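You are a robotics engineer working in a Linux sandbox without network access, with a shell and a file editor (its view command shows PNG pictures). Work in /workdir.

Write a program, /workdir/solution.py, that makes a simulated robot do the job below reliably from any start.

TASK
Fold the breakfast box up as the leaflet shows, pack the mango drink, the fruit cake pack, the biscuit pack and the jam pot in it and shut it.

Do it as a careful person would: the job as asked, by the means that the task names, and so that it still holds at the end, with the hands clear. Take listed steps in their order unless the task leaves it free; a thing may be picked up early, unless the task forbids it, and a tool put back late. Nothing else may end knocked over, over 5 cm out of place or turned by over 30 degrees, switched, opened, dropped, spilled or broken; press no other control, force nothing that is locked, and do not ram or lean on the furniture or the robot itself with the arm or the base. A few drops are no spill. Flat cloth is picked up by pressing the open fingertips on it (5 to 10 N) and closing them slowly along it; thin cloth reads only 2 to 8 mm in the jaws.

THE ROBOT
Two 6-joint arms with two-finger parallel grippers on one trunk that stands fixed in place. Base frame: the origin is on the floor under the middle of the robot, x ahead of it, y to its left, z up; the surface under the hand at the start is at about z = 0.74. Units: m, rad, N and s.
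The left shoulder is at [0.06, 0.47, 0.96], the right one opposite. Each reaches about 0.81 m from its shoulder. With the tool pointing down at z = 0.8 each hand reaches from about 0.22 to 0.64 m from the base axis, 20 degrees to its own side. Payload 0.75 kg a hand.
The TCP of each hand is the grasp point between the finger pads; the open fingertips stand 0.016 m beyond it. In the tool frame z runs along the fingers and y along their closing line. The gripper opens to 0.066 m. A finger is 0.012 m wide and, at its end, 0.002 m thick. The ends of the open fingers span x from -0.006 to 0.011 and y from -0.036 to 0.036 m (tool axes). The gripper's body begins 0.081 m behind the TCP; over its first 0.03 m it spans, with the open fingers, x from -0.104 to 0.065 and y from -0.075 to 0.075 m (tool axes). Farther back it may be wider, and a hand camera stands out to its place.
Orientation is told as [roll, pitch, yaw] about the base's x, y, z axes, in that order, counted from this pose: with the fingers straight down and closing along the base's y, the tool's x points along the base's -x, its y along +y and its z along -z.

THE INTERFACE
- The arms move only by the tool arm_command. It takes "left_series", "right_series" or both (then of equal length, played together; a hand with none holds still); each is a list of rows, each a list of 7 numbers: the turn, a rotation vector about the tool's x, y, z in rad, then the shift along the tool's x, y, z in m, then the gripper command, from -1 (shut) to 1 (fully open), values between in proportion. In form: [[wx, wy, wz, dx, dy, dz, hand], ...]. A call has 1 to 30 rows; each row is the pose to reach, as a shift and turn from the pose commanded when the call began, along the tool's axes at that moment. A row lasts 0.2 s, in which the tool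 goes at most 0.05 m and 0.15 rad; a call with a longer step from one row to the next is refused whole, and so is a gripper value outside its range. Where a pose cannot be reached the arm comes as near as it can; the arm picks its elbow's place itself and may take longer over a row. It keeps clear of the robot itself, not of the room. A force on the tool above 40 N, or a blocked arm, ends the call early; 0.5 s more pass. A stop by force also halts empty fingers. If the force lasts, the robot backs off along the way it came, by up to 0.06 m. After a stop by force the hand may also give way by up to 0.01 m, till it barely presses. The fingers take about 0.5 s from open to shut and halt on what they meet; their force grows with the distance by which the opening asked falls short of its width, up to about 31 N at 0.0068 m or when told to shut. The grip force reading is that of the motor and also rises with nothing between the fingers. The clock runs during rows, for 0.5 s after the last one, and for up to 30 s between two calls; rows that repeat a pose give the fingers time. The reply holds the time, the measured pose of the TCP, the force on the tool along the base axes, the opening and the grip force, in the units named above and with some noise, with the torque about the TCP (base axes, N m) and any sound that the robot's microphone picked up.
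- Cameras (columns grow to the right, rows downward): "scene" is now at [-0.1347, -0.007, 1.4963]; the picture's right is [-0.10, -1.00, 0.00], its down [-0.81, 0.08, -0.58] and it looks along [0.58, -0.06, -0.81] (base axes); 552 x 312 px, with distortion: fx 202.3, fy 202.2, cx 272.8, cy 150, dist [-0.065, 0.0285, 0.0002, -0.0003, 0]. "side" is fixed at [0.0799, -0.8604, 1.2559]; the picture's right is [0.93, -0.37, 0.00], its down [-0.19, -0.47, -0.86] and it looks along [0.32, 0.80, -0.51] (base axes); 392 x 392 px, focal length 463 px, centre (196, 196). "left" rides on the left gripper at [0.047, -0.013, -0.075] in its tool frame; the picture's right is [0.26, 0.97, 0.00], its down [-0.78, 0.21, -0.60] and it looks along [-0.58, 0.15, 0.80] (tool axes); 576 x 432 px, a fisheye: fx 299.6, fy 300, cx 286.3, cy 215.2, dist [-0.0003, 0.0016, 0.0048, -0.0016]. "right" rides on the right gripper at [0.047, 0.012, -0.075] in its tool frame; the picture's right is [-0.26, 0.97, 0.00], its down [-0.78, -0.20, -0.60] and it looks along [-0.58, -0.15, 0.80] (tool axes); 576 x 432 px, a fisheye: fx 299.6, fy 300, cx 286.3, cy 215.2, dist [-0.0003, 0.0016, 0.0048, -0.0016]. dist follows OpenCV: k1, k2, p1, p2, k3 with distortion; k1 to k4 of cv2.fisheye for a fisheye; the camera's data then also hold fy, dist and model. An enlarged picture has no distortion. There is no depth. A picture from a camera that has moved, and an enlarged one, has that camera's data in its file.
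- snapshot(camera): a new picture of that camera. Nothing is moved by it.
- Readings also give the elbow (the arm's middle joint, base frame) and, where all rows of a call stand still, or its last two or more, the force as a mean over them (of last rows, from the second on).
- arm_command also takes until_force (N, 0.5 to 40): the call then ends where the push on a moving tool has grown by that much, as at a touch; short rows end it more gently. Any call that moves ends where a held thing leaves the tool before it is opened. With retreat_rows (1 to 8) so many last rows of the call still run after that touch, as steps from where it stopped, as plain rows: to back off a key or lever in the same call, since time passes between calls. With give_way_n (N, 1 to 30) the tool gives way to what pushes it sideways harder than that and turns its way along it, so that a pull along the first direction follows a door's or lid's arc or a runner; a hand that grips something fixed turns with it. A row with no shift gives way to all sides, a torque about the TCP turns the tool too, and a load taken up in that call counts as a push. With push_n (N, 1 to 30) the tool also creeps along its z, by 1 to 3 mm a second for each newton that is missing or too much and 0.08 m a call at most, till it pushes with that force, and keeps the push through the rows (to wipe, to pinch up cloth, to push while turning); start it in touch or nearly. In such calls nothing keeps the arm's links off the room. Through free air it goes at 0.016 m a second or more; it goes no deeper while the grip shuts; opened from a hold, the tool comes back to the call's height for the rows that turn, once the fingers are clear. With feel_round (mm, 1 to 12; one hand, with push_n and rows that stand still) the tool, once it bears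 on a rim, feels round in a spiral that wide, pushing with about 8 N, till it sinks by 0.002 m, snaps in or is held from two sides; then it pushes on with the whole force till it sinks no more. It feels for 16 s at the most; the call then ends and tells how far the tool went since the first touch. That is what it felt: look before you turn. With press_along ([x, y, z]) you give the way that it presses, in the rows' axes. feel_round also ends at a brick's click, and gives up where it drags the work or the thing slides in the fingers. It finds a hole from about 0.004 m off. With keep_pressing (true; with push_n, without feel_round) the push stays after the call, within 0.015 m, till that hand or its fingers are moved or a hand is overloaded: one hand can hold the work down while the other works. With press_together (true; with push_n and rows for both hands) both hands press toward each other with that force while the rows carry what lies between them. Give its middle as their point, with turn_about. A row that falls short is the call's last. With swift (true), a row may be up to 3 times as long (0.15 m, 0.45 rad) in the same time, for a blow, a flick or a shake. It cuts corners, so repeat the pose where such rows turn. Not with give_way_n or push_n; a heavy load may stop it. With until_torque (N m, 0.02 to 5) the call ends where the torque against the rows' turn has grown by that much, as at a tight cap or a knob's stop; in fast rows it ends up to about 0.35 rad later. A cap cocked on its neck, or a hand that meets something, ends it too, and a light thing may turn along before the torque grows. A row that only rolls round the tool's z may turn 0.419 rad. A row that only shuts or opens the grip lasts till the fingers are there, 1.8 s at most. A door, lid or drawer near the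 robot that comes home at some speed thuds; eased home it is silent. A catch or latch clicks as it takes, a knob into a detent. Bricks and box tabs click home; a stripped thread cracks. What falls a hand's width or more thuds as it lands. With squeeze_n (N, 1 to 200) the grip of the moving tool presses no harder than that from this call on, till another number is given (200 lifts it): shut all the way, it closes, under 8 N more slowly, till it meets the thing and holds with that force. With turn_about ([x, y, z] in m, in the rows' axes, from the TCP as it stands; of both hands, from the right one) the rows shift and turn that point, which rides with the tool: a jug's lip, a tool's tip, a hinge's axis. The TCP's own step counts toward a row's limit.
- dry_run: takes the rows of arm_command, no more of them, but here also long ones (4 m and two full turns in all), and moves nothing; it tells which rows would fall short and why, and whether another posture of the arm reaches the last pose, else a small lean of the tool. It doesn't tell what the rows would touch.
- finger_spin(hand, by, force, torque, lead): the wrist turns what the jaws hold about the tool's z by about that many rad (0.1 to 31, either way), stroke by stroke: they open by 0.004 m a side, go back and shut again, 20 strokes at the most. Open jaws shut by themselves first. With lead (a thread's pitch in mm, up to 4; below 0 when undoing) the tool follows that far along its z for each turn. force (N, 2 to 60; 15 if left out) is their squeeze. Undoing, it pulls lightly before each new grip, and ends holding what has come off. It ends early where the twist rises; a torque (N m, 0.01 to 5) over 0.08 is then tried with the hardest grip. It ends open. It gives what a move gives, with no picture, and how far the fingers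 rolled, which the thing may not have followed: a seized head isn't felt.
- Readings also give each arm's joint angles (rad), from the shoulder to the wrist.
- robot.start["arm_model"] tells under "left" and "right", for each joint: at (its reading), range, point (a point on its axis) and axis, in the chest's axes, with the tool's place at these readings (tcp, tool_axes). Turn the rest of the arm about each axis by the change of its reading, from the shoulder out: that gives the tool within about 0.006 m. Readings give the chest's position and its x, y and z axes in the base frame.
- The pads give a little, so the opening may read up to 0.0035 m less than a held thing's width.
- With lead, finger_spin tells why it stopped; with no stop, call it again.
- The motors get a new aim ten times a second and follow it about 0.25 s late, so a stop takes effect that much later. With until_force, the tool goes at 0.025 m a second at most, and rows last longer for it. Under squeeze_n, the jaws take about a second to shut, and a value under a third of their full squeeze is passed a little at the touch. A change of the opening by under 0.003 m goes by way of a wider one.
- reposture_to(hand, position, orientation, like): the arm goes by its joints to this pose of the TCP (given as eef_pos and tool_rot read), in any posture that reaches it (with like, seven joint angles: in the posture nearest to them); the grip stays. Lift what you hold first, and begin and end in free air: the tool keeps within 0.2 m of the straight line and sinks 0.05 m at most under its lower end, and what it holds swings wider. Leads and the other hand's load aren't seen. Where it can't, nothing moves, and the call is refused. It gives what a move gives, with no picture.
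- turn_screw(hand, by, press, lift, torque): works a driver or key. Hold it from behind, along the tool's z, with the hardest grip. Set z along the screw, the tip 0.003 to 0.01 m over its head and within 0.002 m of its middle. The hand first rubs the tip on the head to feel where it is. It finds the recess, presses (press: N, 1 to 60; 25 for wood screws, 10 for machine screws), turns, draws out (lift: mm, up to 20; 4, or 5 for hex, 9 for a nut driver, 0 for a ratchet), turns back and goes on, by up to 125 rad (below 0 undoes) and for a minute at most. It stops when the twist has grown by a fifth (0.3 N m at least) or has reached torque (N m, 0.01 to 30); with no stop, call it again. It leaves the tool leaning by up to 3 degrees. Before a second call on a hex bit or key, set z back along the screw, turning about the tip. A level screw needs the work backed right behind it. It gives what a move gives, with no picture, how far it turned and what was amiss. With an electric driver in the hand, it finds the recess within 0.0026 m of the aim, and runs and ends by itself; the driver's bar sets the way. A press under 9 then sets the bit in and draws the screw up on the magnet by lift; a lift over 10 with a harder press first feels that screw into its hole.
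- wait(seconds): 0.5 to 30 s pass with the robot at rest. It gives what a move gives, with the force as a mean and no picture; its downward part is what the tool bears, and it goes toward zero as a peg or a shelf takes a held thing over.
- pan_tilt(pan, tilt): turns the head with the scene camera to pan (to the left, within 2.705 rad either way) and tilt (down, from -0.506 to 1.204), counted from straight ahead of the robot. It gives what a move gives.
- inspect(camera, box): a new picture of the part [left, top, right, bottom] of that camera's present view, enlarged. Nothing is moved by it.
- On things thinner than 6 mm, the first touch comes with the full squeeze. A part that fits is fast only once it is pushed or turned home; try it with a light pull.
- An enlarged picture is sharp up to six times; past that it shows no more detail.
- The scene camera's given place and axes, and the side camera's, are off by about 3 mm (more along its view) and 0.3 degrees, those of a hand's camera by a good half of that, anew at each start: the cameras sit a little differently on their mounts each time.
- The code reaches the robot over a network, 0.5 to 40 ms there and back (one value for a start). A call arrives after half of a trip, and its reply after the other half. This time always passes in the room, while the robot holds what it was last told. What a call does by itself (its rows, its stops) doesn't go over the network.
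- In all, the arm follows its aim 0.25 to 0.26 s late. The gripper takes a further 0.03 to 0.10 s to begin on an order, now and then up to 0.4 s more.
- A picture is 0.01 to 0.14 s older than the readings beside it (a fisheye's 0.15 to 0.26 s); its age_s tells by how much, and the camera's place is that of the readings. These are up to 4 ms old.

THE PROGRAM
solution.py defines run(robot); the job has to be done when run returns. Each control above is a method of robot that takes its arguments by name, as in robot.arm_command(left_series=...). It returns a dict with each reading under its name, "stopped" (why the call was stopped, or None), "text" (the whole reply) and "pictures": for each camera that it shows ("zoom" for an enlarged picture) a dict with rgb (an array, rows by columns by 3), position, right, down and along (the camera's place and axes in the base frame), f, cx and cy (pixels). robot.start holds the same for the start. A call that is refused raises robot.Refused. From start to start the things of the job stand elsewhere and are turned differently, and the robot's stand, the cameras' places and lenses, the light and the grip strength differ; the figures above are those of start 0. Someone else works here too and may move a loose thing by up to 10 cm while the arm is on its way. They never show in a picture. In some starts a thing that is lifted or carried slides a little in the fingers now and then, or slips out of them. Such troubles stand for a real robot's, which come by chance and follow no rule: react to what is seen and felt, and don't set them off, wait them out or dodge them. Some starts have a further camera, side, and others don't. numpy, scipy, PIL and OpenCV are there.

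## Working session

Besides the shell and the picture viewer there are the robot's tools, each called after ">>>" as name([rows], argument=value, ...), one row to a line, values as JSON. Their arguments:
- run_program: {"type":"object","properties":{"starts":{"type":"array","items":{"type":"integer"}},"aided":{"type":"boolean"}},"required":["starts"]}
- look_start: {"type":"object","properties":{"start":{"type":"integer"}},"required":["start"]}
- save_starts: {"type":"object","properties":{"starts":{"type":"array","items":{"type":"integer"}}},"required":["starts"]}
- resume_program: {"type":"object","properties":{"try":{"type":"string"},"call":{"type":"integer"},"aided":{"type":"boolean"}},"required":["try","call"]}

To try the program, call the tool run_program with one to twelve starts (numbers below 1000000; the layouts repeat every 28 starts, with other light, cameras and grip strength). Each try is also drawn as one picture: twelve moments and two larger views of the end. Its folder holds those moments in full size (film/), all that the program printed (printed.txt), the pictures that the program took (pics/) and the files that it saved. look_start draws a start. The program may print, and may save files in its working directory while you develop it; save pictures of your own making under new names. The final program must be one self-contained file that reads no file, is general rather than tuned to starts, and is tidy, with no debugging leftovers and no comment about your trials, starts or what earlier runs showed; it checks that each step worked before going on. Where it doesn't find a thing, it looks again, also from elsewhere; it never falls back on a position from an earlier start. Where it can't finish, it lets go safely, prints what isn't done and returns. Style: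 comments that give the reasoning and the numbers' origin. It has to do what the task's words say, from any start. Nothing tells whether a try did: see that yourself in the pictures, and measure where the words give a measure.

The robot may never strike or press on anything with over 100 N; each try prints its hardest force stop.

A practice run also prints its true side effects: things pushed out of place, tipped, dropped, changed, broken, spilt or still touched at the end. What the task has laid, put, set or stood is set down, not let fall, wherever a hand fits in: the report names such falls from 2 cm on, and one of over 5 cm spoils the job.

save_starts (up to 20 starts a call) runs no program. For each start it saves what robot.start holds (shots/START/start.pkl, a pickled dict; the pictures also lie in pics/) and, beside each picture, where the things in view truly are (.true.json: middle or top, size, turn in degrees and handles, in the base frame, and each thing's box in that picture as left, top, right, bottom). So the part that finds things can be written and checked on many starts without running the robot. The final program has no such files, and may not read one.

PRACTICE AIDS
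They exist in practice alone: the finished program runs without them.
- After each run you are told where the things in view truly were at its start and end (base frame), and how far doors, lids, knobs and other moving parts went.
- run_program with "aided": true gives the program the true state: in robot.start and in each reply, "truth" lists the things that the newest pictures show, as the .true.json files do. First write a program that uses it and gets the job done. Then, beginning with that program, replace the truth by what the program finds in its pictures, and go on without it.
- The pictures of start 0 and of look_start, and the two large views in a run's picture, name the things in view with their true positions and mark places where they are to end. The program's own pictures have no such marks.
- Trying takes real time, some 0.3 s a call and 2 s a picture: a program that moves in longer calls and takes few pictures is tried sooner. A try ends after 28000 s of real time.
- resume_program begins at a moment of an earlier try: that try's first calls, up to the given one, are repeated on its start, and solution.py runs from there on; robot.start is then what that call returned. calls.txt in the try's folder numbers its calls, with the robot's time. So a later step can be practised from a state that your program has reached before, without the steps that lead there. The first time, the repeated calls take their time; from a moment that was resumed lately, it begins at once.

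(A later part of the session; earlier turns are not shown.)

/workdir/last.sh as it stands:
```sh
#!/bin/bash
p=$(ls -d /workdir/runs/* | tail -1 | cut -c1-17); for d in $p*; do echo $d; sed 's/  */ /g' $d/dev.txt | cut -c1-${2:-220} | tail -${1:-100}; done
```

```bash
cd /workdir && ./last.sh 100 130 | sed 's/ err\[.*//'
```

```text
/workdir/runs/049_start7
 see jam p 1.6 [ 449. -472. 248.] err [4. 7.] 73 tilt 0
 see biscu 2.6 [ 329. -369. 51.] err [6. 5.] 1 tilt 0
 see mango 3.8 [325. 317. 78.] err [ 6. -1.] 0 tilt 0
 see fruit 2.4 [332. 441. 133.] err [ 3. -1.] 1 tilt 0
 plan (7.0, 'right', 0, 66.0, 330, 180)
 see jam p 1.8 [ 453. -476. 248.] err [8. 3.] 74 tilt 0
gripped 207 414.6 r [-65.2 489.9 5.8] F [-2. -0. 6.] 40.1 back=25.2 flap=58.9
put 212 427.4 r [-40.5 56.6 12.3] F [-3. -3. 2.] 40.1 back=25.7 flap=58.9?
 see jam p 2.9 [442. -41. 123.] err [11. 0.] 78 tilt 0
 plan (7.7, 'right', 0, 66.0, 0, 0)
 see biscu 4.1 [ 330. -372. 229.] err [7. 2.] -1 tilt 0
gripped 223 447.6 r [ 60.9 389.1 6.7] F [-1. 0. 4.] 44.5 back=25.6 flap=58.9
put 227 458.4 r [39.7 48.2 11.5] F [-1. -3. 2.] 44.5 back=25.6 flap=58.9?
 see biscu 5.7 [362. -33. 184.] err [10. -1.] 3 tilt 0
 see biscu 5.2 [364. -31. 183.] err [12. 1.] 2 tilt 0
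 see biscu 5.6 [362. -33. 183.] err [10. -1.] 2 tilt 0
 see biscu 6.0 [364. -33. 185.] err [12. -1.] 4 tilt 0
 see biscuit pack nothing
 see biscuit pack nothing
 see biscuit pack nothing
 see biscuit pack nothing
 see biscuit pack nothing
 see biscuit pack nothing
 see biscuit pack nothing
 see biscuit pack nothing
 see biscu 5.2 [356. -39. 180.] err [ 4. -7.] -1 tilt 0
 plan (3.6, 'left', -10, 66.0, 180, 180)
 see mango 3.8 [322. 318. 258.] err [ 3. -0.] 0 tilt 0
gripped 262 498.7 l [ 75. -297.6 7.3] F [ 1. -1. 4.] 45.6 back=24? flap=58.8
put 266 508.7 l [-40.5 -17.5 10.7] F [-1. 1. 3.] 45.6 back=23.7 flap=58.8
 see mango 2.7 [438. 35. 88.] err [8. 2.] -1 tilt 0
 plan (6.7, 'left', 0, 66.0, 180, 180)
 see fruit 3.6 [313. 463. 312.] err [ 23. -20.] 0 tilt 0
 plan (6.7, 'left', 0, 66.0, 180, 180)
 see fruit 3.2 [293. 483. 312.] err [ 3. -0.] 0 tilt 0
 plan (6.4, 'left', 0, 66.0, 0, 180)
 see fruit 2.8 [293. 483. 312.] err [3. 0.] 0 tilt 0
gripped 282 539.3 l [ 107.2 -463.8 7.2] F [-0. -0. 5.] 49.3 back=23.7 flap=58.8
put 286 547.5 l [ 38.5 -24.2 11.2] F [ 0. -0. 3.] 49.3 back=23.7 flap=58.8
 see fruit 3.7 [355. 43. 268.] err [ 4. -0.] -1 tilt 0
MARK packed 292 554.8 back=23.7 flap=58.8
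upright 296 565.4 r [ 1.1 120.7 89.7] F [6. 5. 2.] 65.6 back=85.8 lid=6.7 flap=58.8?
(12, 24, 36) 297 567.9 r [ 0.6 86.4 79.7] F [6. 7. 3.] 65.6 back=90.5 lid=33.7 flap=58.8?
(48, 60) 298 569.9 r [ 1.3 70.2 62.9] F [5. 5. 5.] 66.0 back=90.5 lid=57.9 flap=58.4
(72,) 299 571.3 r [ 1.2 64.6 51.9] F [4. 6. 6.] 66.0 back=90.5 lid=70.7 flap=58.4
flap in 303 575.5 l [ -1. -76.1 83.9] F [ 5. -9. 2.] 0.0 back=90.3 lid=71.4 flap=107.1
entered 304 577.1 l [ -1.1 -79.6 60.2] F [-1. -3. 1.] 0.0 back=90.0 lid=79.5 flap=105.1
left 305 578.5 l [ -0.7 -102. 113.5] F [-1. 0. -4.] 0.0 back=89.4 lid=83.9 flap=93.9
down 306 581.6 l [ 1.9 -64.3 51.3] F [-1. -1. 4.] 0.0 back=89.3 lid=91.7 flap=88.4
MARK shut 309 586.4 back=88.9 lid=92.2? flap=87.9
```

```bash
cd /workdir && ls && wc -l src/*.py dev/*.py && cat mk.sh last.sh && cat src/a_motion.py
```

```text
dev
keep
last.sh
mk.sh
pics
runs
shots
solution.py
src
start0
   219 src/a_motion.py
    84 src/b_box.py
   158 src/c_sight.py
    87 src/d_items.py
   123 src/e_job.py
   253 src/f_fold.py
   126 src/g_lid.py
   166 src/h_pack.py
    42 dev/a10.py
    20 dev/a2.py
    14 dev/a3.py
    17 dev/a4.py
    19 dev/a5.py
    25 dev/a6.py
    29 dev/a7.py
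    64 dev/a8.py
    26 dev/a9.py
    32 dev/base0.py
    21 dev/box.py
    16 dev/cam.py
    33 dev/clear.py
    11 dev/d1.py
    12 dev/d2.py
    39 dev/dry.py
    22 dev/e1.py
    11 dev/e10.py
    26 dev/e11.py
     4 dev/e12.py
    22 dev/e2.py
    31 dev/e3.py
    37 dev/e4.py
    33 dev/e5.py
    23 dev/e6.py
    30 dev/e7.py
    30 dev/e7_walk.py
    16 dev/e8.py
    21 dev/e9.py
    35 dev/ex.py
    59 dev/fake.py
    41 dev/harness.py
    28 dev/kin.py
    17 dev/piv.py
    19 dev/rect.py
    10 dev/sheet.py
     8 dev/t1.py
    26 dev/t2.py
    16 dev/t3.py
    28 dev/t4.py
    31 dev/t5.py
    12 dev/top.py
  2272 total
#!/bin/bash
cd /workdir; cat src/*.py dev/harness.py dev/ex.py "$@" > solution.py
#!/bin/bash
p=$(ls -d /workdir/runs/* | tail -1 | cut -c1-17); for d in $p*; do echo $d; sed 's/  */ /g' $d/dev.txt | cut -c1-${2:-220} | tail -${1:-100}; done
import re

import numpy as np
import cv2
from scipy.optimize import least_squares
from scipy.spatial.transform import Rotation as Rot

DOWN = np.diag([-1.0, 1.0, -1.0])
UP = np.array([0.0, 0.0, 1.0])
JOINTS = [0, 1, 3, 4, 5, 6]
TIP = np.array([0.002, 0.0, 0.016])
UPPER, BEND, FORE, HAND = np.hypot(0.3, 0.05955), np.arctan2(0.05955, 0.3), 0.3, 0.2
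Q_LOW = np.array([-2.9, -1.7, 0.5, -2.9, 0.25, -2.9])
Q_HIGH = np.array([2.9, 1.12, 2.95, 2.9, 2.08, 2.9])
STIFF = np.array([250.0, 265.0, 227.0, 78.0, 70.0, 10.0])


def unit(v):
    v = np.asarray(v, float)
    return v / np.linalg.norm(v)


def turn(axis, angle):
    x, y, z = axis
    k = np.array([[0, -z, y], [z, 0, -x], [-y, x, 0]], float)
    return np.eye(3) + np.sin(angle) * k + (1 - np.cos(angle)) * k @ k


def rotvec(R):
    return Rot.from_matrix(R).as_rotvec()


def rotmat(w):
    return Rot.from_rotvec(w).as_matrix()


def tilted(along):
    """The least turn that takes straight down to this direction."""
    axis = np.cross(-UP, unit(along))
    return rotmat(axis / np.sinc(np.arccos(np.clip(-unit(along)[2], -1, 1)) / np.pi))


class Failed(Exception):
    pass


class Slipped(Failed):
    pass


class Arm:
    def __init__(self, name, reply):
        self.name = name
        self.side = 1 if name == 'left' else -1
        self.shoulder = np.array([0.06, 0.47 * self.side, 0.96])
        self.offset = np.zeros(6)
        self.read(reply)
        self.cmd = self.fk(self.q - np.eye(6)[1] * 0.012)
        self.aim_q = self.q.copy()
        self.slack = np.zeros(6)
        self.trim = np.zeros(6)
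        self.push = np.zeros(3)
        self.gap = 0.066
        self.aim = (self.p + self.R @ TIP, self.R)

    def read(self, reply):
        n = self.name
        self.q = self.ik(np.array(reply[n + '_eef_pos']),
                         Rot.from_euler('xyz', reply[n + '_tool_rot']).as_matrix() @ DOWN)
        self.p, self.R = self.fk(self.q + self.offset)
        self.force = np.array(reply[n + '_contact_force'])
        self.opening = reply[n + '_finger_gap']
        self.tip = self.p + self.R @ TIP

    def fk(self, q):
        s = -self.side
        A = turn(UP, s * q[0])
        reach = UPPER * np.sin(q[1] + BEND) + FORE * np.sin(q[1] + q[2])
        rise = UPPER * np.cos(q[1] + BEND) + FORE * np.cos(q[1] + q[2])
        R = A @ turn((0, 1, 0), q[1] + q[2]) @ turn(UP, s * q[3]) @ turn((0, 1, 0), q[4]) @ turn(UP, s * q[5])
        return self.shoulder + A @ [reach, 0, rise] + HAND * R[:, 2], R

    def ik(self, p, R):
        s = -self.side
        w = p - HAND * R[:, 2] - self.shoulder
        heading, d = np.arctan2(w[1], w[0]), np.linalg.norm(w)
        elbow = np.arccos(np.clip((d * d - UPPER ** 2 - FORE ** 2) / (2 * UPPER * FORE), -1, 1))
        lean = np.arccos(w[2] / d) - np.arctan2(FORE * np.sin(elbow), UPPER + FORE * np.cos(elbow))
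        W = (turn(UP, heading) @ turn((0, 1, 0), lean + elbow)).T @ R
        return np.array([s * heading, lean - BEND, elbow + BEND, s * np.arctan2(W[1, 2], W[0, 2]),
                         np.arccos(np.clip(W[2, 2], -1, 1)), s * np.arctan2(W[2, 1], -W[2, 0])])

    def jacobian(self, q):
        p, R = self.fk(q)
        moved = [self.fk(q + d) for d in np.eye(6) * 1e-6]
        return np.array([np.r_[p2 - p + (R2 - R) @ TIP, rotvec(R2 @ R.T)] for p2, R2 in moved]).T / 1e-6

    def lead(self, q):
        a, b = UPPER * np.sin(q[1] + BEND), FORE * np.sin(q[1] + q[2])
        sag = np.array([0, 68 * a + 52 * b - 5, 16 - 52 * a - 28 * b, 0, 34 * a + 11 * b - 9, 0])
        band = np.array([3, 9 + 26 * a + 20 * b, 7, 3, 4.5, 3])
        return (band * self.slack - sag) / 1000 + self.trim

    def halt(self, forget):
        """After a stop the robot aims at where the arm is."""
        self.slack = np.zeros(6)
        self.cmd = self.fk(self.q + self.lead(self.q))
        if forget:
            self.aim, self.aim_q, self.push = (self.tip, self.R), self.q, np.zeros(3)

    def joints_for(self, tip, R):
        return self.ik(tip - R @ TIP, R) - self.offset

    def turning(self, start, end, shares):
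        """Tool axes between two poses: the fingers swing the short way, and roll the way that the wrist can."""
        rolls = []
        for tip, R in (start, end):
            outward = tip - self.shoulder
            x, y, _ = tilted(R[:, 2]).T @ R[:, 0]
            bearing = np.arctan2(outward[1], outward[0])
            rolls.append(bearing + (np.arctan2(y, x) - bearing) % (2 * np.pi) - np.pi)
        return [tilted(start[1][:, 2] * (1 - u) + end[1][:, 2] * u) @ turn(UP, rolls[0] * (1 - u) + rolls[1] * u) @ DOWN
                for u in shares]

    def margin(self, tip, R):
        q = self.joints_for(tip, R)
        return min((q - Q_LOW).min(), (Q_HIGH - q).min())


class Body:
    clicks = 0

    def __init__(self, robot):
        self.robot = robot
        self.reply = robot.start
        self.arms = [Arm(n, robot.start) for n in ('left', 'right')]
        self.left, self.right = self.arms
        self.astray = False

    def call(self, name, **args):
        self.reply = getattr(self.robot, name)(**args)
        self.clicks += str(self.reply.get('heard')).count('click')
        for arm in self.arms:
            arm.read(self.reply)
        return self.reply

    def reset(self, arm, tip, R):
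        q = arm.joints_for(tip, R)
        p, R = arm.fk(q)
        self.call('reposture_to', hand=arm.name, position=p.tolist(),
                  orientation=Rot.from_matrix(R @ DOWN).as_euler('xyz').tolist(), like=np.insert(q, 2, 0).tolist())
        arm.cmd, arm.aim, arm.aim_q = (p, R), (arm.tip, arm.R), arm.q

    def move(self, paths, step=0.035, swing=0.11, hold=0, carrying=False, **options):
        """paths: {arm: [(tip, R, gap[, push]), ...]}"""
        rows = {arm: [] for arm in paths}
        last = {arm: (*arm.aim, arm.gap, arm.push) for arm in paths}
        for k in range(max(map(len, paths.values()))):
            goal = {arm: (*path[min(k, len(path) - 1)], np.zeros(3))[:4] for arm, path in paths.items()}
            n = 1
            for arm, (p, R, _, push) in goal.items():
                p0, R0, _, push0 = last[arm]
                ramp = np.linalg.norm(push - push0) / 10
                n = max(n, np.linalg.norm(p - p0) / step + ramp, np.linalg.norm(rotvec(R0.T @ R)) / swing + ramp)
            n = int(np.ceil(n - 1e-6))
            for arm, (p, R, gap, push) in goal.items():
                p0, R0, _, push0 = last[arm]
                w = rotvec(R0.T @ R)
                rows[arm] += [(p0 + (p - p0) * u, R0 @ rotmat(w * u), gap, push0 + (push - push0) * u)
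                              for u in np.arange(1, n + 1) / n]
            last = goal
        for arm in rows:
            rows[arm] += rows[arm][-1:] * hold
            for p, R, *_ in rows[arm]:
                if arm.margin(p, R) < 0:
                    raise Failed(f'the {arm.name} hand cannot reach {p} {arm.joints_for(p, R)}')
        orders = []
        for row in zip(*rows.values()):
            orders.append({arm: (*arm.cmd, arm.gap) for arm in self.arms})
            for arm, (tip, R, gap, push) in zip(rows, row):
                q = arm.joints_for(tip, R)
                arm.slack = np.clip(arm.slack + (q - arm.aim_q) / 0.001, -1, 1)
                arm.aim, arm.aim_q, arm.gap, arm.push = (tip, R), q, gap, push
                orders[-1][arm] = *arm.fk(q + arm.lead(q) + arm.jacobian(q)[:3].T @ push / STIFF), gap
        moving = list(rows)
        while orders:
            done = self.send(moving, orders, options)
            stopped = self.reply['stopped'] or next((key for key in self.reply if 'out of reach' in key), None)
            if stopped:
                moving, self.astray = self.arms, True
                harmless = 'left the tool' in stopped and not carrying
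                for arm in self.arms:
                    arm.halt(forget=not harmless)
                if not harmless:
                    raise (Slipped if 'left the tool' in stopped else Failed)(stopped.split(';')[0])
                row = re.search(r'row (\d+)', stopped)
                done = done[:int(row.group(1))] if row else done
                orders = orders[min(done[-1], len(orders) - 1):]
            else:
                orders = orders[done[-1] + 1:]
        return self.reply

    def send(self, arms, orders, options):
        """Plays as many of the orders as fit one call; returns which order each of its rows belongs to."""
        series, belongs = {arm: [] for arm in arms}, []
        origin = {arm: arm.cmd for arm in arms}
        for k, order in enumerate(orders):
            steps = {arm: (order[arm][0] - arm.cmd[0], rotvec(arm.cmd[1].T @ order[arm][1])) for arm in arms}
            n = 1 + int(max(max(np.linalg.norm(shift) / 0.048, np.linalg.norm(w) / 0.135) for shift, w in steps.values()))
            if belongs and len(belongs) + n > 20:
                break
            belongs += [k] * n
            for arm, (shift, w) in steps.items():
                (p0, R0), (p, R), grip = origin[arm], arm.cmd, float(np.clip(order[arm][2] / 0.033 - 1, -1, 1))
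                series[arm] += [[*rotvec(R0.T @ R @ rotmat(w * u)).tolist(), *(R0.T @ (p + shift * u - p0)).tolist(), grip]
                                for u in np.arange(1, n + 1) / n]
                arm.cmd = order[arm][:2]
        self.call('arm_command', **{arm.name + '_series': rows for arm, rows in series.items()}, **options)
        return belongs
```

```bash
cd /workdir && cat src/b_box.py src/c_sight.py
```

```text
TABLE = 0.74
CARD = 3.0


def whole(half):
    return half + [(-x, y) for x, y in half[::-1]]


def mirrored(outline, sx, sy=1):
    return [(sx * x, sy * y) for x, y in outline]


# name: parent, a point of the crease, the way from the crease to the free edge, outline
PANELS = {
    'base': (None, (0, 0), (0, 1), whole([(96.5, -91.5), (96.5, 91.5)])),
    'front': ('base', (0, -91.5), (0, -1), whole([(96.5, -142.5), (96.5, -91.5)])),
    'top': ('front', (0, -142.5), (0, -1), whole([(92.5, -149.5), (92.5, -142.5)])),
    'inner': ('top', (0, -149.5), (0, -1),
              whole([(35, -197), (37, -199.7), (69, -199.7), (71, -197), (90, -197), (92.5, -149.5)])),
    'back': ('base', (0, 91.5), (0, 1), whole([(96.5, 91.5), (96.5, 142.7)])),
    'lid': ('back', (0, 142.7), (0, 1), whole([(92, 142.7), (92, 315.6)])),
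    'flap': ('lid', (0, 315.6), (0, 1), whole([(86, 315.6), (75, 356)])),
}
EAR = [(98.5, 88), (145, 88), (145, 127), (134, 146), (98.5, 146)]
WING = [(92, 148), (99, 150), (108, 155.5), (117, 165), (134, 194), (134, 290), (92, 306)]
SIDES = {'near': 1, 'far': -1}
for _name, _s in SIDES.items():
    PANELS[_name + ' side'] = ('base', (96.5 * _s, 0), (_s, 0),
                               mirrored([(96.5, -88), (146.5, -88), (146.5, 88), (96.5, 88)], _s))
    PANELS[_name + ' back ear'] = (_name + ' side', (0, 88), (0, 1), mirrored(EAR, _s))
    PANELS[_name + ' front ear'] = (_name + ' side', (0, -88), (0, -1), mirrored(EAR, _s, -1))
    PANELS[_name + ' wing'] = ('lid', (92 * _s, 0), (_s, 0), mirrored(WING, _s))


def dotted(outline, pitch=7.0):
    """The corners of an outline and points between them; also which are no corners."""
    points, plain = [], []
    for a, b in zip(outline, outline[1:] + outline[:1]):
        n = int(np.hypot(b[0] - a[0], b[1] - a[1]) / pitch) + 1
        points += list(np.linspace(a, b, n, endpoint=False))
        plain += [False] + [True] * (n - 1)
    return np.array(points), np.array(plain)


RIMS = {name: dotted(panel[3]) for name, panel in PANELS.items()}


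class Box:
    def __init__(self):
        self.pose = np.zeros(3)
        self.angles = dict.fromkeys(PANELS, 0.0)
        self.mirror = 1

    def axes(self):
        return turn(UP, self.pose[2]) * [self.mirror, 1, 1]

    def point(self, mm, pose=None):
        x, y, yaw = self.pose if pose is None else pose
        return np.multiply(mm, [self.mirror, 1, 1]) @ turn(UP, yaw).T / 1000 + [x, y, TABLE]

    def local(self, point):
        return (np.asarray(point) - [*self.pose[:2], TABLE]) @ self.axes() * 1000

    def folded(self, name, mm, **angles):
        """Where a point of the flat blank is with the creases as they are, or as given."""
        p = np.asarray(mm, float)
        while name != 'base':
            parent, (x, y), (u, v), _ = PANELS[name]
            crease = np.array([x, y, CARD / 2])
            p = (p - crease) @ turn((v, -u, 0), np.radians(angles.get(name, self.angles[name]))).T + crease
            name = parent
        return p

    def underside(self, name, spot, **angles):
        """A spot on the face of a panel that lay on the table, and the way into the card there."""
        point, above = self.folded(name, [(*spot, 0), (*spot, 1)], **angles)
        return point, above - point

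    def rims(self):
        """The outline of each face of each panel, in the base frame."""
        return [self.point(self.folded(name, np.c_[points, np.full(len(points), z)]))
                for name, (points, _) in RIMS.items() for z in (0, CARD)]


def ramp(x, zero, one):
    return np.clip((x - zero) / (one - zero), 0, 1)


def sample(image, uv):
    uv = np.asarray(uv, np.float32)
    return cv2.remap(image, uv[..., 0], uv[..., 1], cv2.INTER_LINEAR)


def silhouette(outlines, shape):
    mask = np.zeros(shape, np.uint8)
    for uv in outlines:
        cv2.fillPoly(mask, [np.round(np.clip(uv, -3000, 3000) * 16).astype(np.int32)], 1, shift=4)
    return mask


def table_grid(x0, x1, y0, y1, pitch, z=TABLE):
    x, y = np.meshgrid(np.arange(x0, x1, pitch), np.arange(y0, y1, pitch))
    return np.stack([x, y, np.full_like(x, z)], -1)


class View:
    def __init__(self, picture, mount, arm=None):
        self.picture, self.mount, self.arm = picture, mount, arm
        self.play = np.zeros(6)
        self.told = (np.array(picture['position']),
                     np.column_stack([picture['right'], picture['down'], picture['along']]))
        if arm:
            self.q = arm.q.copy()
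            p, R = arm.fk(self.q)
            self.told = R.T @ (self.told[0] - p), R.T @ self.told[1]
        rgb = cv2.GaussianBlur(np.asarray(picture['rgb'], np.float32), (0, 0), 0.8)
        self.shape = rgb.shape[:2]
        seen = sample(rgb, self.project(table_grid(0.25, 0.61, -0.55, 0.55, 0.006))).reshape(-1, 3)
        seen = seen[seen.min(1) > 0]
        if len(seen) < 50:
            seen = rgb.reshape(-1, 3)
        white = np.median(seen[seen[:, 2] >= 0.85 * np.percentile(seen[:, 2], 95)], 0)
        self.rgb = r, g, b = np.moveaxis((rgb + 2) / (white + 2), -1, 0)
        self.red, self.yellow = np.log(r / g), np.log(g / b)
        warm = self.red + self.yellow
        self.tint = r - b
        self.card = (ramp(warm, 0.2, 0.35) * ramp(warm, 1.1, 0.9) * ramp(self.red, 0.45, 0.35)
                     * ramp(self.yellow, 0.08, 0.16) * ramp(r, 0.2, 0.3))
        self.table = ramp(np.hypot(self.red, self.yellow), 0.22, 0.12) * ramp(g, 0.42, 0.55)

    def pose(self):
        p, R = self.told
        if self.arm:
            p0, R0 = self.arm.fk(self.q + self.arm.offset)
            p, R = p0 + R0 @ p, R0 @ R
        error = self.mount + self.play
        return p + R @ error[:3], R @ rotmat(error[3:])

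    def project(self, points):
        p, R = self.pose()
        x, y, z = np.moveaxis((points - p) @ R, -1, 0)
        pic = self.picture
        if pic.get('model') == 'fisheye':
            r = np.hypot(x, y) + 1e-12
            t = np.minimum(np.arctan2(r, z), 1.5)
            scale = t * np.polyval([*pic['dist'][::-1], 1], t * t) / r
            a, b = x * scale, y * scale
        else:
            a, b = x / np.maximum(z, 1e-3), y / np.maximum(z, 1e-3)
            if pic.get('model') == 'radial':
                k1, k2, p1, p2, k3 = pic['dist']
                r2 = a * a + b * b
                scale = np.polyval([k3, k2, k1, 1], r2)
                a, b = (a * scale + 2 * p1 * a * b + p2 * (r2 + 2 * a * a),
                        b * scale + p1 * (r2 + 2 * b * b) + 2 * p2 * a * b)
        return np.stack([pic['cx'] + pic['f'] * a, pic['cy'] + pic.get('fy', pic['f']) * b], -1)

    def shadow(self, points, z=TABLE):
        """Where the lines of sight through these points meet a level plane."""
        eye = self.pose()[0]
        return (eye + (points - eye) * ((z - eye[2]) / (points[..., 2:] - eye[2])))[..., :2]

    def agreement(self, box):
        mask = silhouette([self.project(rim) for rim in box.rims()], self.shape)
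        return float((self.card - self.table)[mask > 0].sum())

    def edges(self, box, reach):
        """Pairs points of the box's silhouette with the nearest change from card to table."""
        outlines = [self.project(rim) for rim in box.rims()]
        mask = silhouette(outlines, self.shape).astype(np.float32)
        along = np.concatenate([np.roll(uv, -1, 0) - np.roll(uv, 1, 0) for uv in outlines])
        twin = np.concatenate([outlines[k ^ 1] for k in range(len(outlines))])
        plain = np.concatenate([np.tile(flags, 2) for _, flags in RIMS.values()])
        uv = np.concatenate(outlines)
        normal = along[:, ::-1] * [1, -1] / (np.linalg.norm(along, axis=1, keepdims=True) + 1e-9)
        cover = sample(mask, uv[:, None] + normal[:, None] * np.array([-5, -2.5, 2.5, 5])[:, None]) @ [1, 1, -1, -1]
        normal *= np.sign(cover)[:, None]
        inside = (uv > 6).all(1) & (uv < np.array(self.shape[::-1]) - 7).all(1)
        index = np.flatnonzero(plain & inside & (abs(cover) > 1.7) & (((uv - twin) * normal).sum(1) >= 0))
        if not len(index):
            return index, uv[index], normal[index]
        steps = np.arange(-reach - 5, reach + 6)
        line = uv[index, None] + normal[index, None] * steps[:, None]
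        card, table, tint = (sample(image, line) for image in (self.card, self.table, self.tint))
        n = 2 * reach + 1
        score = sum(card[:, k:k + n] for k in range(5)) * sum(table[:, k:k + n] for k in range(6, 11)) / 25
        best = np.argmax(score * (1 - 0.3 * abs(steps[5:-5]) / reach), 1)
        near = np.take_along_axis(tint, best[:, None] + np.arange(11), 1)
        on, off = near[:, :2].mean(1), near[:, -2:].mean(1)
        share = np.clip((near[:, 2:-2] - off[:, None]) / np.maximum(on - off, 0.02)[:, None], 0, 1)
        found = uv[index] + normal[index] * (best - reach + share.sum(1) - 3.5)[:, None]
        good = score[np.arange(len(best)), best] > 0.5
        return index[good], found[good], normal[index][good]


def fit(box, views, unknowns, reaches):
    """unknowns: (container, key, spread) - each is changed in place, held near its value by its spread."""
    spread = np.array([s for _, _, s in unknowns])
    moved = np.zeros(len(unknowns))
    for reach in reaches:
        pairs = [view.edges(box, reach) for view in views]

        def misfit():
            points = np.concatenate(box.rims())
            return np.concatenate([((view.project(points[index]) - found) * normal).sum(1)
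                                   for view, (index, found, normal) in zip(views, pairs)])

        r = misfit()
        if len(r) < 12:
            return 0, np.inf
        J = []
        for holder, key, s in unknowns:
            holder[key] += s * 1e-3
            J.append((misfit() - r) / 1e-3)
            holder[key] -= s * 1e-3
        J, step = np.array(J).T, np.zeros(len(unknowns))
        for _ in range(5):
            weight = 0.2 / (1 + ((r + J @ step) / (0.15 * reach)) ** 2)
            step = np.linalg.solve(J.T @ (J * weight[:, None]) + np.eye(len(step)), -J.T @ (weight * r) - moved)
        moved += step
        for (holder, key, _), change in zip(unknowns, step * spread):
            holder[key] += change
    left = abs(r + J @ step)
    return int((left < 1.5).sum()), float(np.median(left))


def search_box(box, view, yaws):
    """Slides the box's silhouette over the whole table for the place with most card and least table in it."""
    pitch, half = 0.005, 0.55
    grid = table_grid(0.2 - half, 0.65 + half, -0.35 - half, 0.35 + half, pitch)
    evidence = sample(view.card - view.table, view.project(grid))
    evidence[(grid[..., 0] < 0.15) | (grid[..., 0] > 0.8)] = 0
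    size, best = int(2 * half / pitch), (-np.inf, None)
    for yaw in yaws:
        box.pose[2] = yaw
        shape = silhouette([(view.shadow(rim) - box.pose[:2] + half) / pitch for rim in box.rims()], (size, size))
        _, score, _, (i, j) = cv2.minMaxLoc(cv2.matchTemplate(evidence, shape.astype(np.float32), cv2.TM_CCORR))
        best = max(best, (score / shape.sum(), (*(grid[j, i, :2] + half), yaw)))
    box.pose[:] = best[1]
    return best[0]
```

```bash
cd /workdir && cat src/d_items.py src/e_job.py
```

```text
def block(length, width, height):
    return np.array([(x * length / 2, y * width / 2, z * height) for x in (-1, 1) for y in (-1, 1) for z in (0, 1)])


def pack_shapes(length, width, height):
    return [(size, block(*size)) for size in ((length, width, height), (length, height, width))]


def pot_shapes(across, height, lid):
    ring = [(across / 2 * np.cos(a), across / 2 * np.sin(a)) for a in np.radians(np.arange(0, 360, 15))]
    return [((across, across, height), np.array([(x, y, z) for x, y in ring for z in (height - lid, height)])),
            ((height, across, across),
             np.array([(x, y, z + across / 2) for y, z in ring for x in (height / 2 - lid, height / 2)]))]


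COMPASS = np.array([(np.cos(a), np.sin(a)) for a in np.radians(np.arange(0, 360, 10))])


class Item:
    def __init__(self, name, shapes, colour, squeeze):
        self.name, self.shapes, self.colour, self.squeeze = name, shapes, colour, squeeze
        self.size = shapes[0][0]
        self.pose = None

    def round(self):
        return self.size[0] == self.size[1]

    def outline(self):
        """Points along the upper rim and halfway down, in the base frame."""
        rim = COMPASS * self.size[0] / 2 if self.round() else dotted(block(*self.size)[[0, 2, 6, 4], :2].tolist())[0]
        points = np.concatenate([np.c_[rim, np.full(len(rim), share * self.size[2])] for share in (0.5, 1)])
        return points @ turn(UP, self.pose[2]).T / 1000 + [*self.pose[:2], TABLE]

    def sightings(self, view, area):
        """For each patch of this item's colour: (misfit in mm, pose, size as it lies)."""
        grid = table_grid(*area, 0.001)
        uv = view.project(grid)
        red, yellow, light = (sample(image, uv) for image in (view.red, view.yellow, view.rgb.max(0)))
        mask = (self.colour(red, yellow) & (light > 0.2)).astype(np.uint8)
        mask = cv2.morphologyEx(mask, cv2.MORPH_OPEN, np.ones((3, 3), np.uint8))
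        count, labels = cv2.connectedComponents(cv2.dilate(mask, np.ones((9, 9), np.uint8)))
        hidden = cv2.dilate(cv2.erode(((light < 0.36) & (labels == 0)).astype(np.uint8), np.ones((5, 5), np.uint8)),
                            np.ones((19, 19), np.uint8))
        found = []
        for k in range(1, count):
            patch = (labels == k) & (mask > 0)
            if not 300 < patch.sum() < 30000:
                continue
            points = grid[patch][:, :2]
            reach = points @ COMPASS.T
            extent, cut = reach.max(0), hidden[patch][reach.argmax(0)] > 0
            pixel = 1000 * np.linalg.norm(grid[patch].mean(0) - view.pose()[0]) / view.picture['f']
            for order, (size, shape) in enumerate(self.shapes):
                def misfit(pose):
                    corners = shape @ turn(UP, pose[2]).T / 1000 + [*pose[:2], TABLE]
                    over = ((view.shadow(corners) @ COMPASS.T).max(0) - extent) * 1000 + pose[3] * pixel
                    return np.r_[np.where(cut & (over > 0), 0.1 * over, over), 4 * (pose[3] - 1.3)]

                best = min((least_squares(misfit, [*points.mean(0), yaw, 1], x_scale=[0.01, 0.01, 0.3, 1], ftol=1e-4)
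                            for yaw in np.arange(0, 6.2, 1.05)), key=lambda result: result.cost)
                found.append((np.sqrt(np.mean(best.fun ** 2)) + 0.7 * order + 4 * cut.mean(), tuple(best.x[:3]), size))
        return sorted(found)


def orange(red, yellow):
    return (red > 0.3) & (yellow > 0.52) & (red > 0.31 * yellow)


def wine(red, yellow):
    return (red > 0.3) & (yellow < 0.6 * red)


def blue(red, yellow):
    return (red < -0.16) & (yellow < -0.16)


def gold(red, yellow):
    return (yellow > 0.45) & (abs(red) < 0.12 + 0.14 * yellow)


def breakfast():
    return [Item('jam pot', pot_shapes(43, 35, 8), gold, 14),
            Item('biscuit pack', pack_shapes(75, 45, 26), blue, 5),
            Item('mango drink', pack_shapes(84, 46, 33), orange, 14),
            Item('fruit cake pack', pack_shapes(80, 50, 32), wine, 4.5)]


def hand(heading, lean_x=0.0, lean_y=0.0):
    """Tool axes: fingers down, the camera's side toward heading, the wrist leant toward x and y (all in degrees)."""
    c, s = np.cos(np.radians(heading)), np.sin(np.radians(heading))
    return rotmat(np.radians([-lean_y, lean_x, 0])) @ np.array([[c, s, 0], [s, -c, 0], [0, 0, -1]])


OPEN = 66.0
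SCENE_SPREAD = [0.003, 0.003, 0.005, 0.005, 0.005, 0.005]
MOUNT_SPREAD = [0.0017, 0.0017, 0.0025, 0.003, 0.003, 0.003]
JOINT_SPREAD = [0.012, 0.008, 0.012, 0.025, 0.03, 0.05]
PLAY_SPREAD = [0.0006, 0.0006, 0.0006, 0.002, 0.002, 0.002]


def loose(values, spreads):
    return [(values, k, spread) for k, spread in enumerate(spreads)]


class Bench(Body):
    def __init__(self, robot):
        super().__init__(robot)
        self.box = Box()
        self.items = breakfast()
        self.mounts = {name: np.zeros(6) for name in ('scene', 'left', 'right')}
        self.scene = None
        self.fore, self.rear = self.arms

    def free(self, arm, x, y, z, heading=180, lean_x=0, lean_y=0, gap=OPEN):
        """A waypoint in the base frame, given for the left arm and mirrored for the right one."""
        s = arm.side
        return np.array([x, y * s, z]), hand(heading * s, lean_x, lean_y * s), gap / 1000

    def at(self, mm, R, gap=0.0, spot=(0, 0, 0), push=(0, 0, 0)):
        """A waypoint in the box's frame for a spot of the hand (tool axes, from between the fingertips)."""
        B = self.box.axes()
        return self.box.point(mm - R @ spot), B @ R * [1, self.box.mirror, 1], gap / 1000, B @ push

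    def where(self, arm, spot=(0, 0, 0)):
        return self.box.local(arm.tip + arm.R @ np.multiply(spot, [1, self.box.mirror, 1]) / 1000)

    def raised(self, arm, z):
        tip, R = arm.aim
        return np.array([*tip[:2], max(tip[2], TABLE + z / 1000)]), R, arm.gap

    def travel(self, goals, height=90):
        """Up, across and down to each hand's first waypoint, then on through its others."""
        paths = {}
        for arm, path in goals.items():
            start, (tip, R, gap) = self.raised(arm, height), path[0][:3]
            end = np.array([*tip[:2], max(tip[2], TABLE + height / 1000)])
            q0, q1 = arm.joints_for(*start[:2]), arm.joints_for(end, R)
            across = [(start[0] + (end - start[0]) * u, arm.fk(q0 + (q1 - q0) * u + arm.offset)[1], gap)
                      for u in (0.25, 0.5, 0.75, 1)]
            paths[arm] = [start] + across + path
        self.move(paths)

    def headroom(self):
        return max(90, (np.concatenate(self.box.rims())[:, 2].max() - TABLE) * 1000 + 30)

    def parked(self, arm):
        return [self.free(arm, 0.36, 0.45, 0.93)]

    def park(self, *arms):
        self.travel({arm: self.parked(arm) for arm in arms or self.arms}, height=self.headroom())

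    def hand_view(self, arm):
        return View(self.robot.snapshot(camera=arm.name)['pictures'][arm.name], self.mounts[arm.name], arm)

    def head_view(self, points):
        uv = self.scene.project(points)
        limit = np.array(self.scene.shape[::-1]) - 1.0
        frame = np.r_[np.clip(uv.min(0) - 8, 0, limit - 20), np.clip(uv.max(0) + 8, 20, limit)]
        return View(self.robot.inspect(camera='scene', box=frame.tolist())['pictures']['zoom'], self.mounts['scene'])

    def box_view(self):
        return self.head_view(np.concatenate(self.box.rims()))

    def look_around(self):
        self.scene = View(self.robot.snapshot(camera='scene')['pictures']['scene'], self.mounts['scene'])
        return self.scene

    def box_unknowns(self):
        return loose(self.box.pose, (0.03, 0.03, 0.15))

    def find_blank(self):
        self.park()
        self.call('pan_tilt', pan=0.0, tilt=0.95)
        self.call('wait', seconds=0.5)
        self.box.pose[:] = 0.4, 0, 0
        if search_box(self.box, self.look_around(), np.radians(np.arange(0, 360, 6))) < 0.5:
            raise Failed('the flat box is not to be seen')
        fit(self.box, [self.scene], self.box_unknowns(), (6, 4, 3))
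        if np.cos(self.box.pose[2]) > 0:
            self.box.mirror, self.fore, self.rear = -1, self.right, self.left

    def calibrate(self):
        views = [self.box_view()]
        for pose in ((0.47, 0.25, 0.87, 110, 15, 0), (0.42, 0.17, 0.85, 90, 0, 20), (0.34, 0.19, 0.86, 100, -8, -12),
                     (0.33, 0.14, 0.85, 175, -12, 5), (0.43, 0.15, 0.87, 235, 5, 12)):
            self.move({arm: [self.free(arm, *pose)] for arm in self.arms}, hold=2)
            views += [self.hand_view(arm) for arm in self.arms]
        views.append(self.box_view())
        unknowns = self.box_unknowns() + loose(self.mounts['scene'], SCENE_SPREAD)
        for arm in self.arms:
            unknowns += loose(arm.offset, JOINT_SPREAD) + loose(self.mounts[arm.name], MOUNT_SPREAD)
        for view in views[1:-1]:
            unknowns += loose(view.play, PLAY_SPREAD)
        count, error = fit(self.box, views, unknowns, (45, 45, 30, 20, 12, 8, 6, 5, 5))
        print('calibrated', count, round(error, 2))
        for arm in self.arms:
            arm.read(self.reply)
            p, R = arm.fk(arm.aim_q + arm.offset)
            arm.aim = p + R @ TIP, R

    def locate(self, *arms, creases=()):
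        views = [self.box_view()] + [self.hand_view(arm) for arm in arms]
        unknowns = self.box_unknowns()
        fit(self.box, views[:1], unknowns, (20, 12, 8))
        unknowns += [(self.box.angles, name, 15.0) for name in creases]
        if arms:
            unknowns += loose(views[0].play, [0.002] * 2 + [0.001] * 3 + [0.01])
        return fit(self.box, views, unknowns, (20, 12, 8, 5, 5))
```

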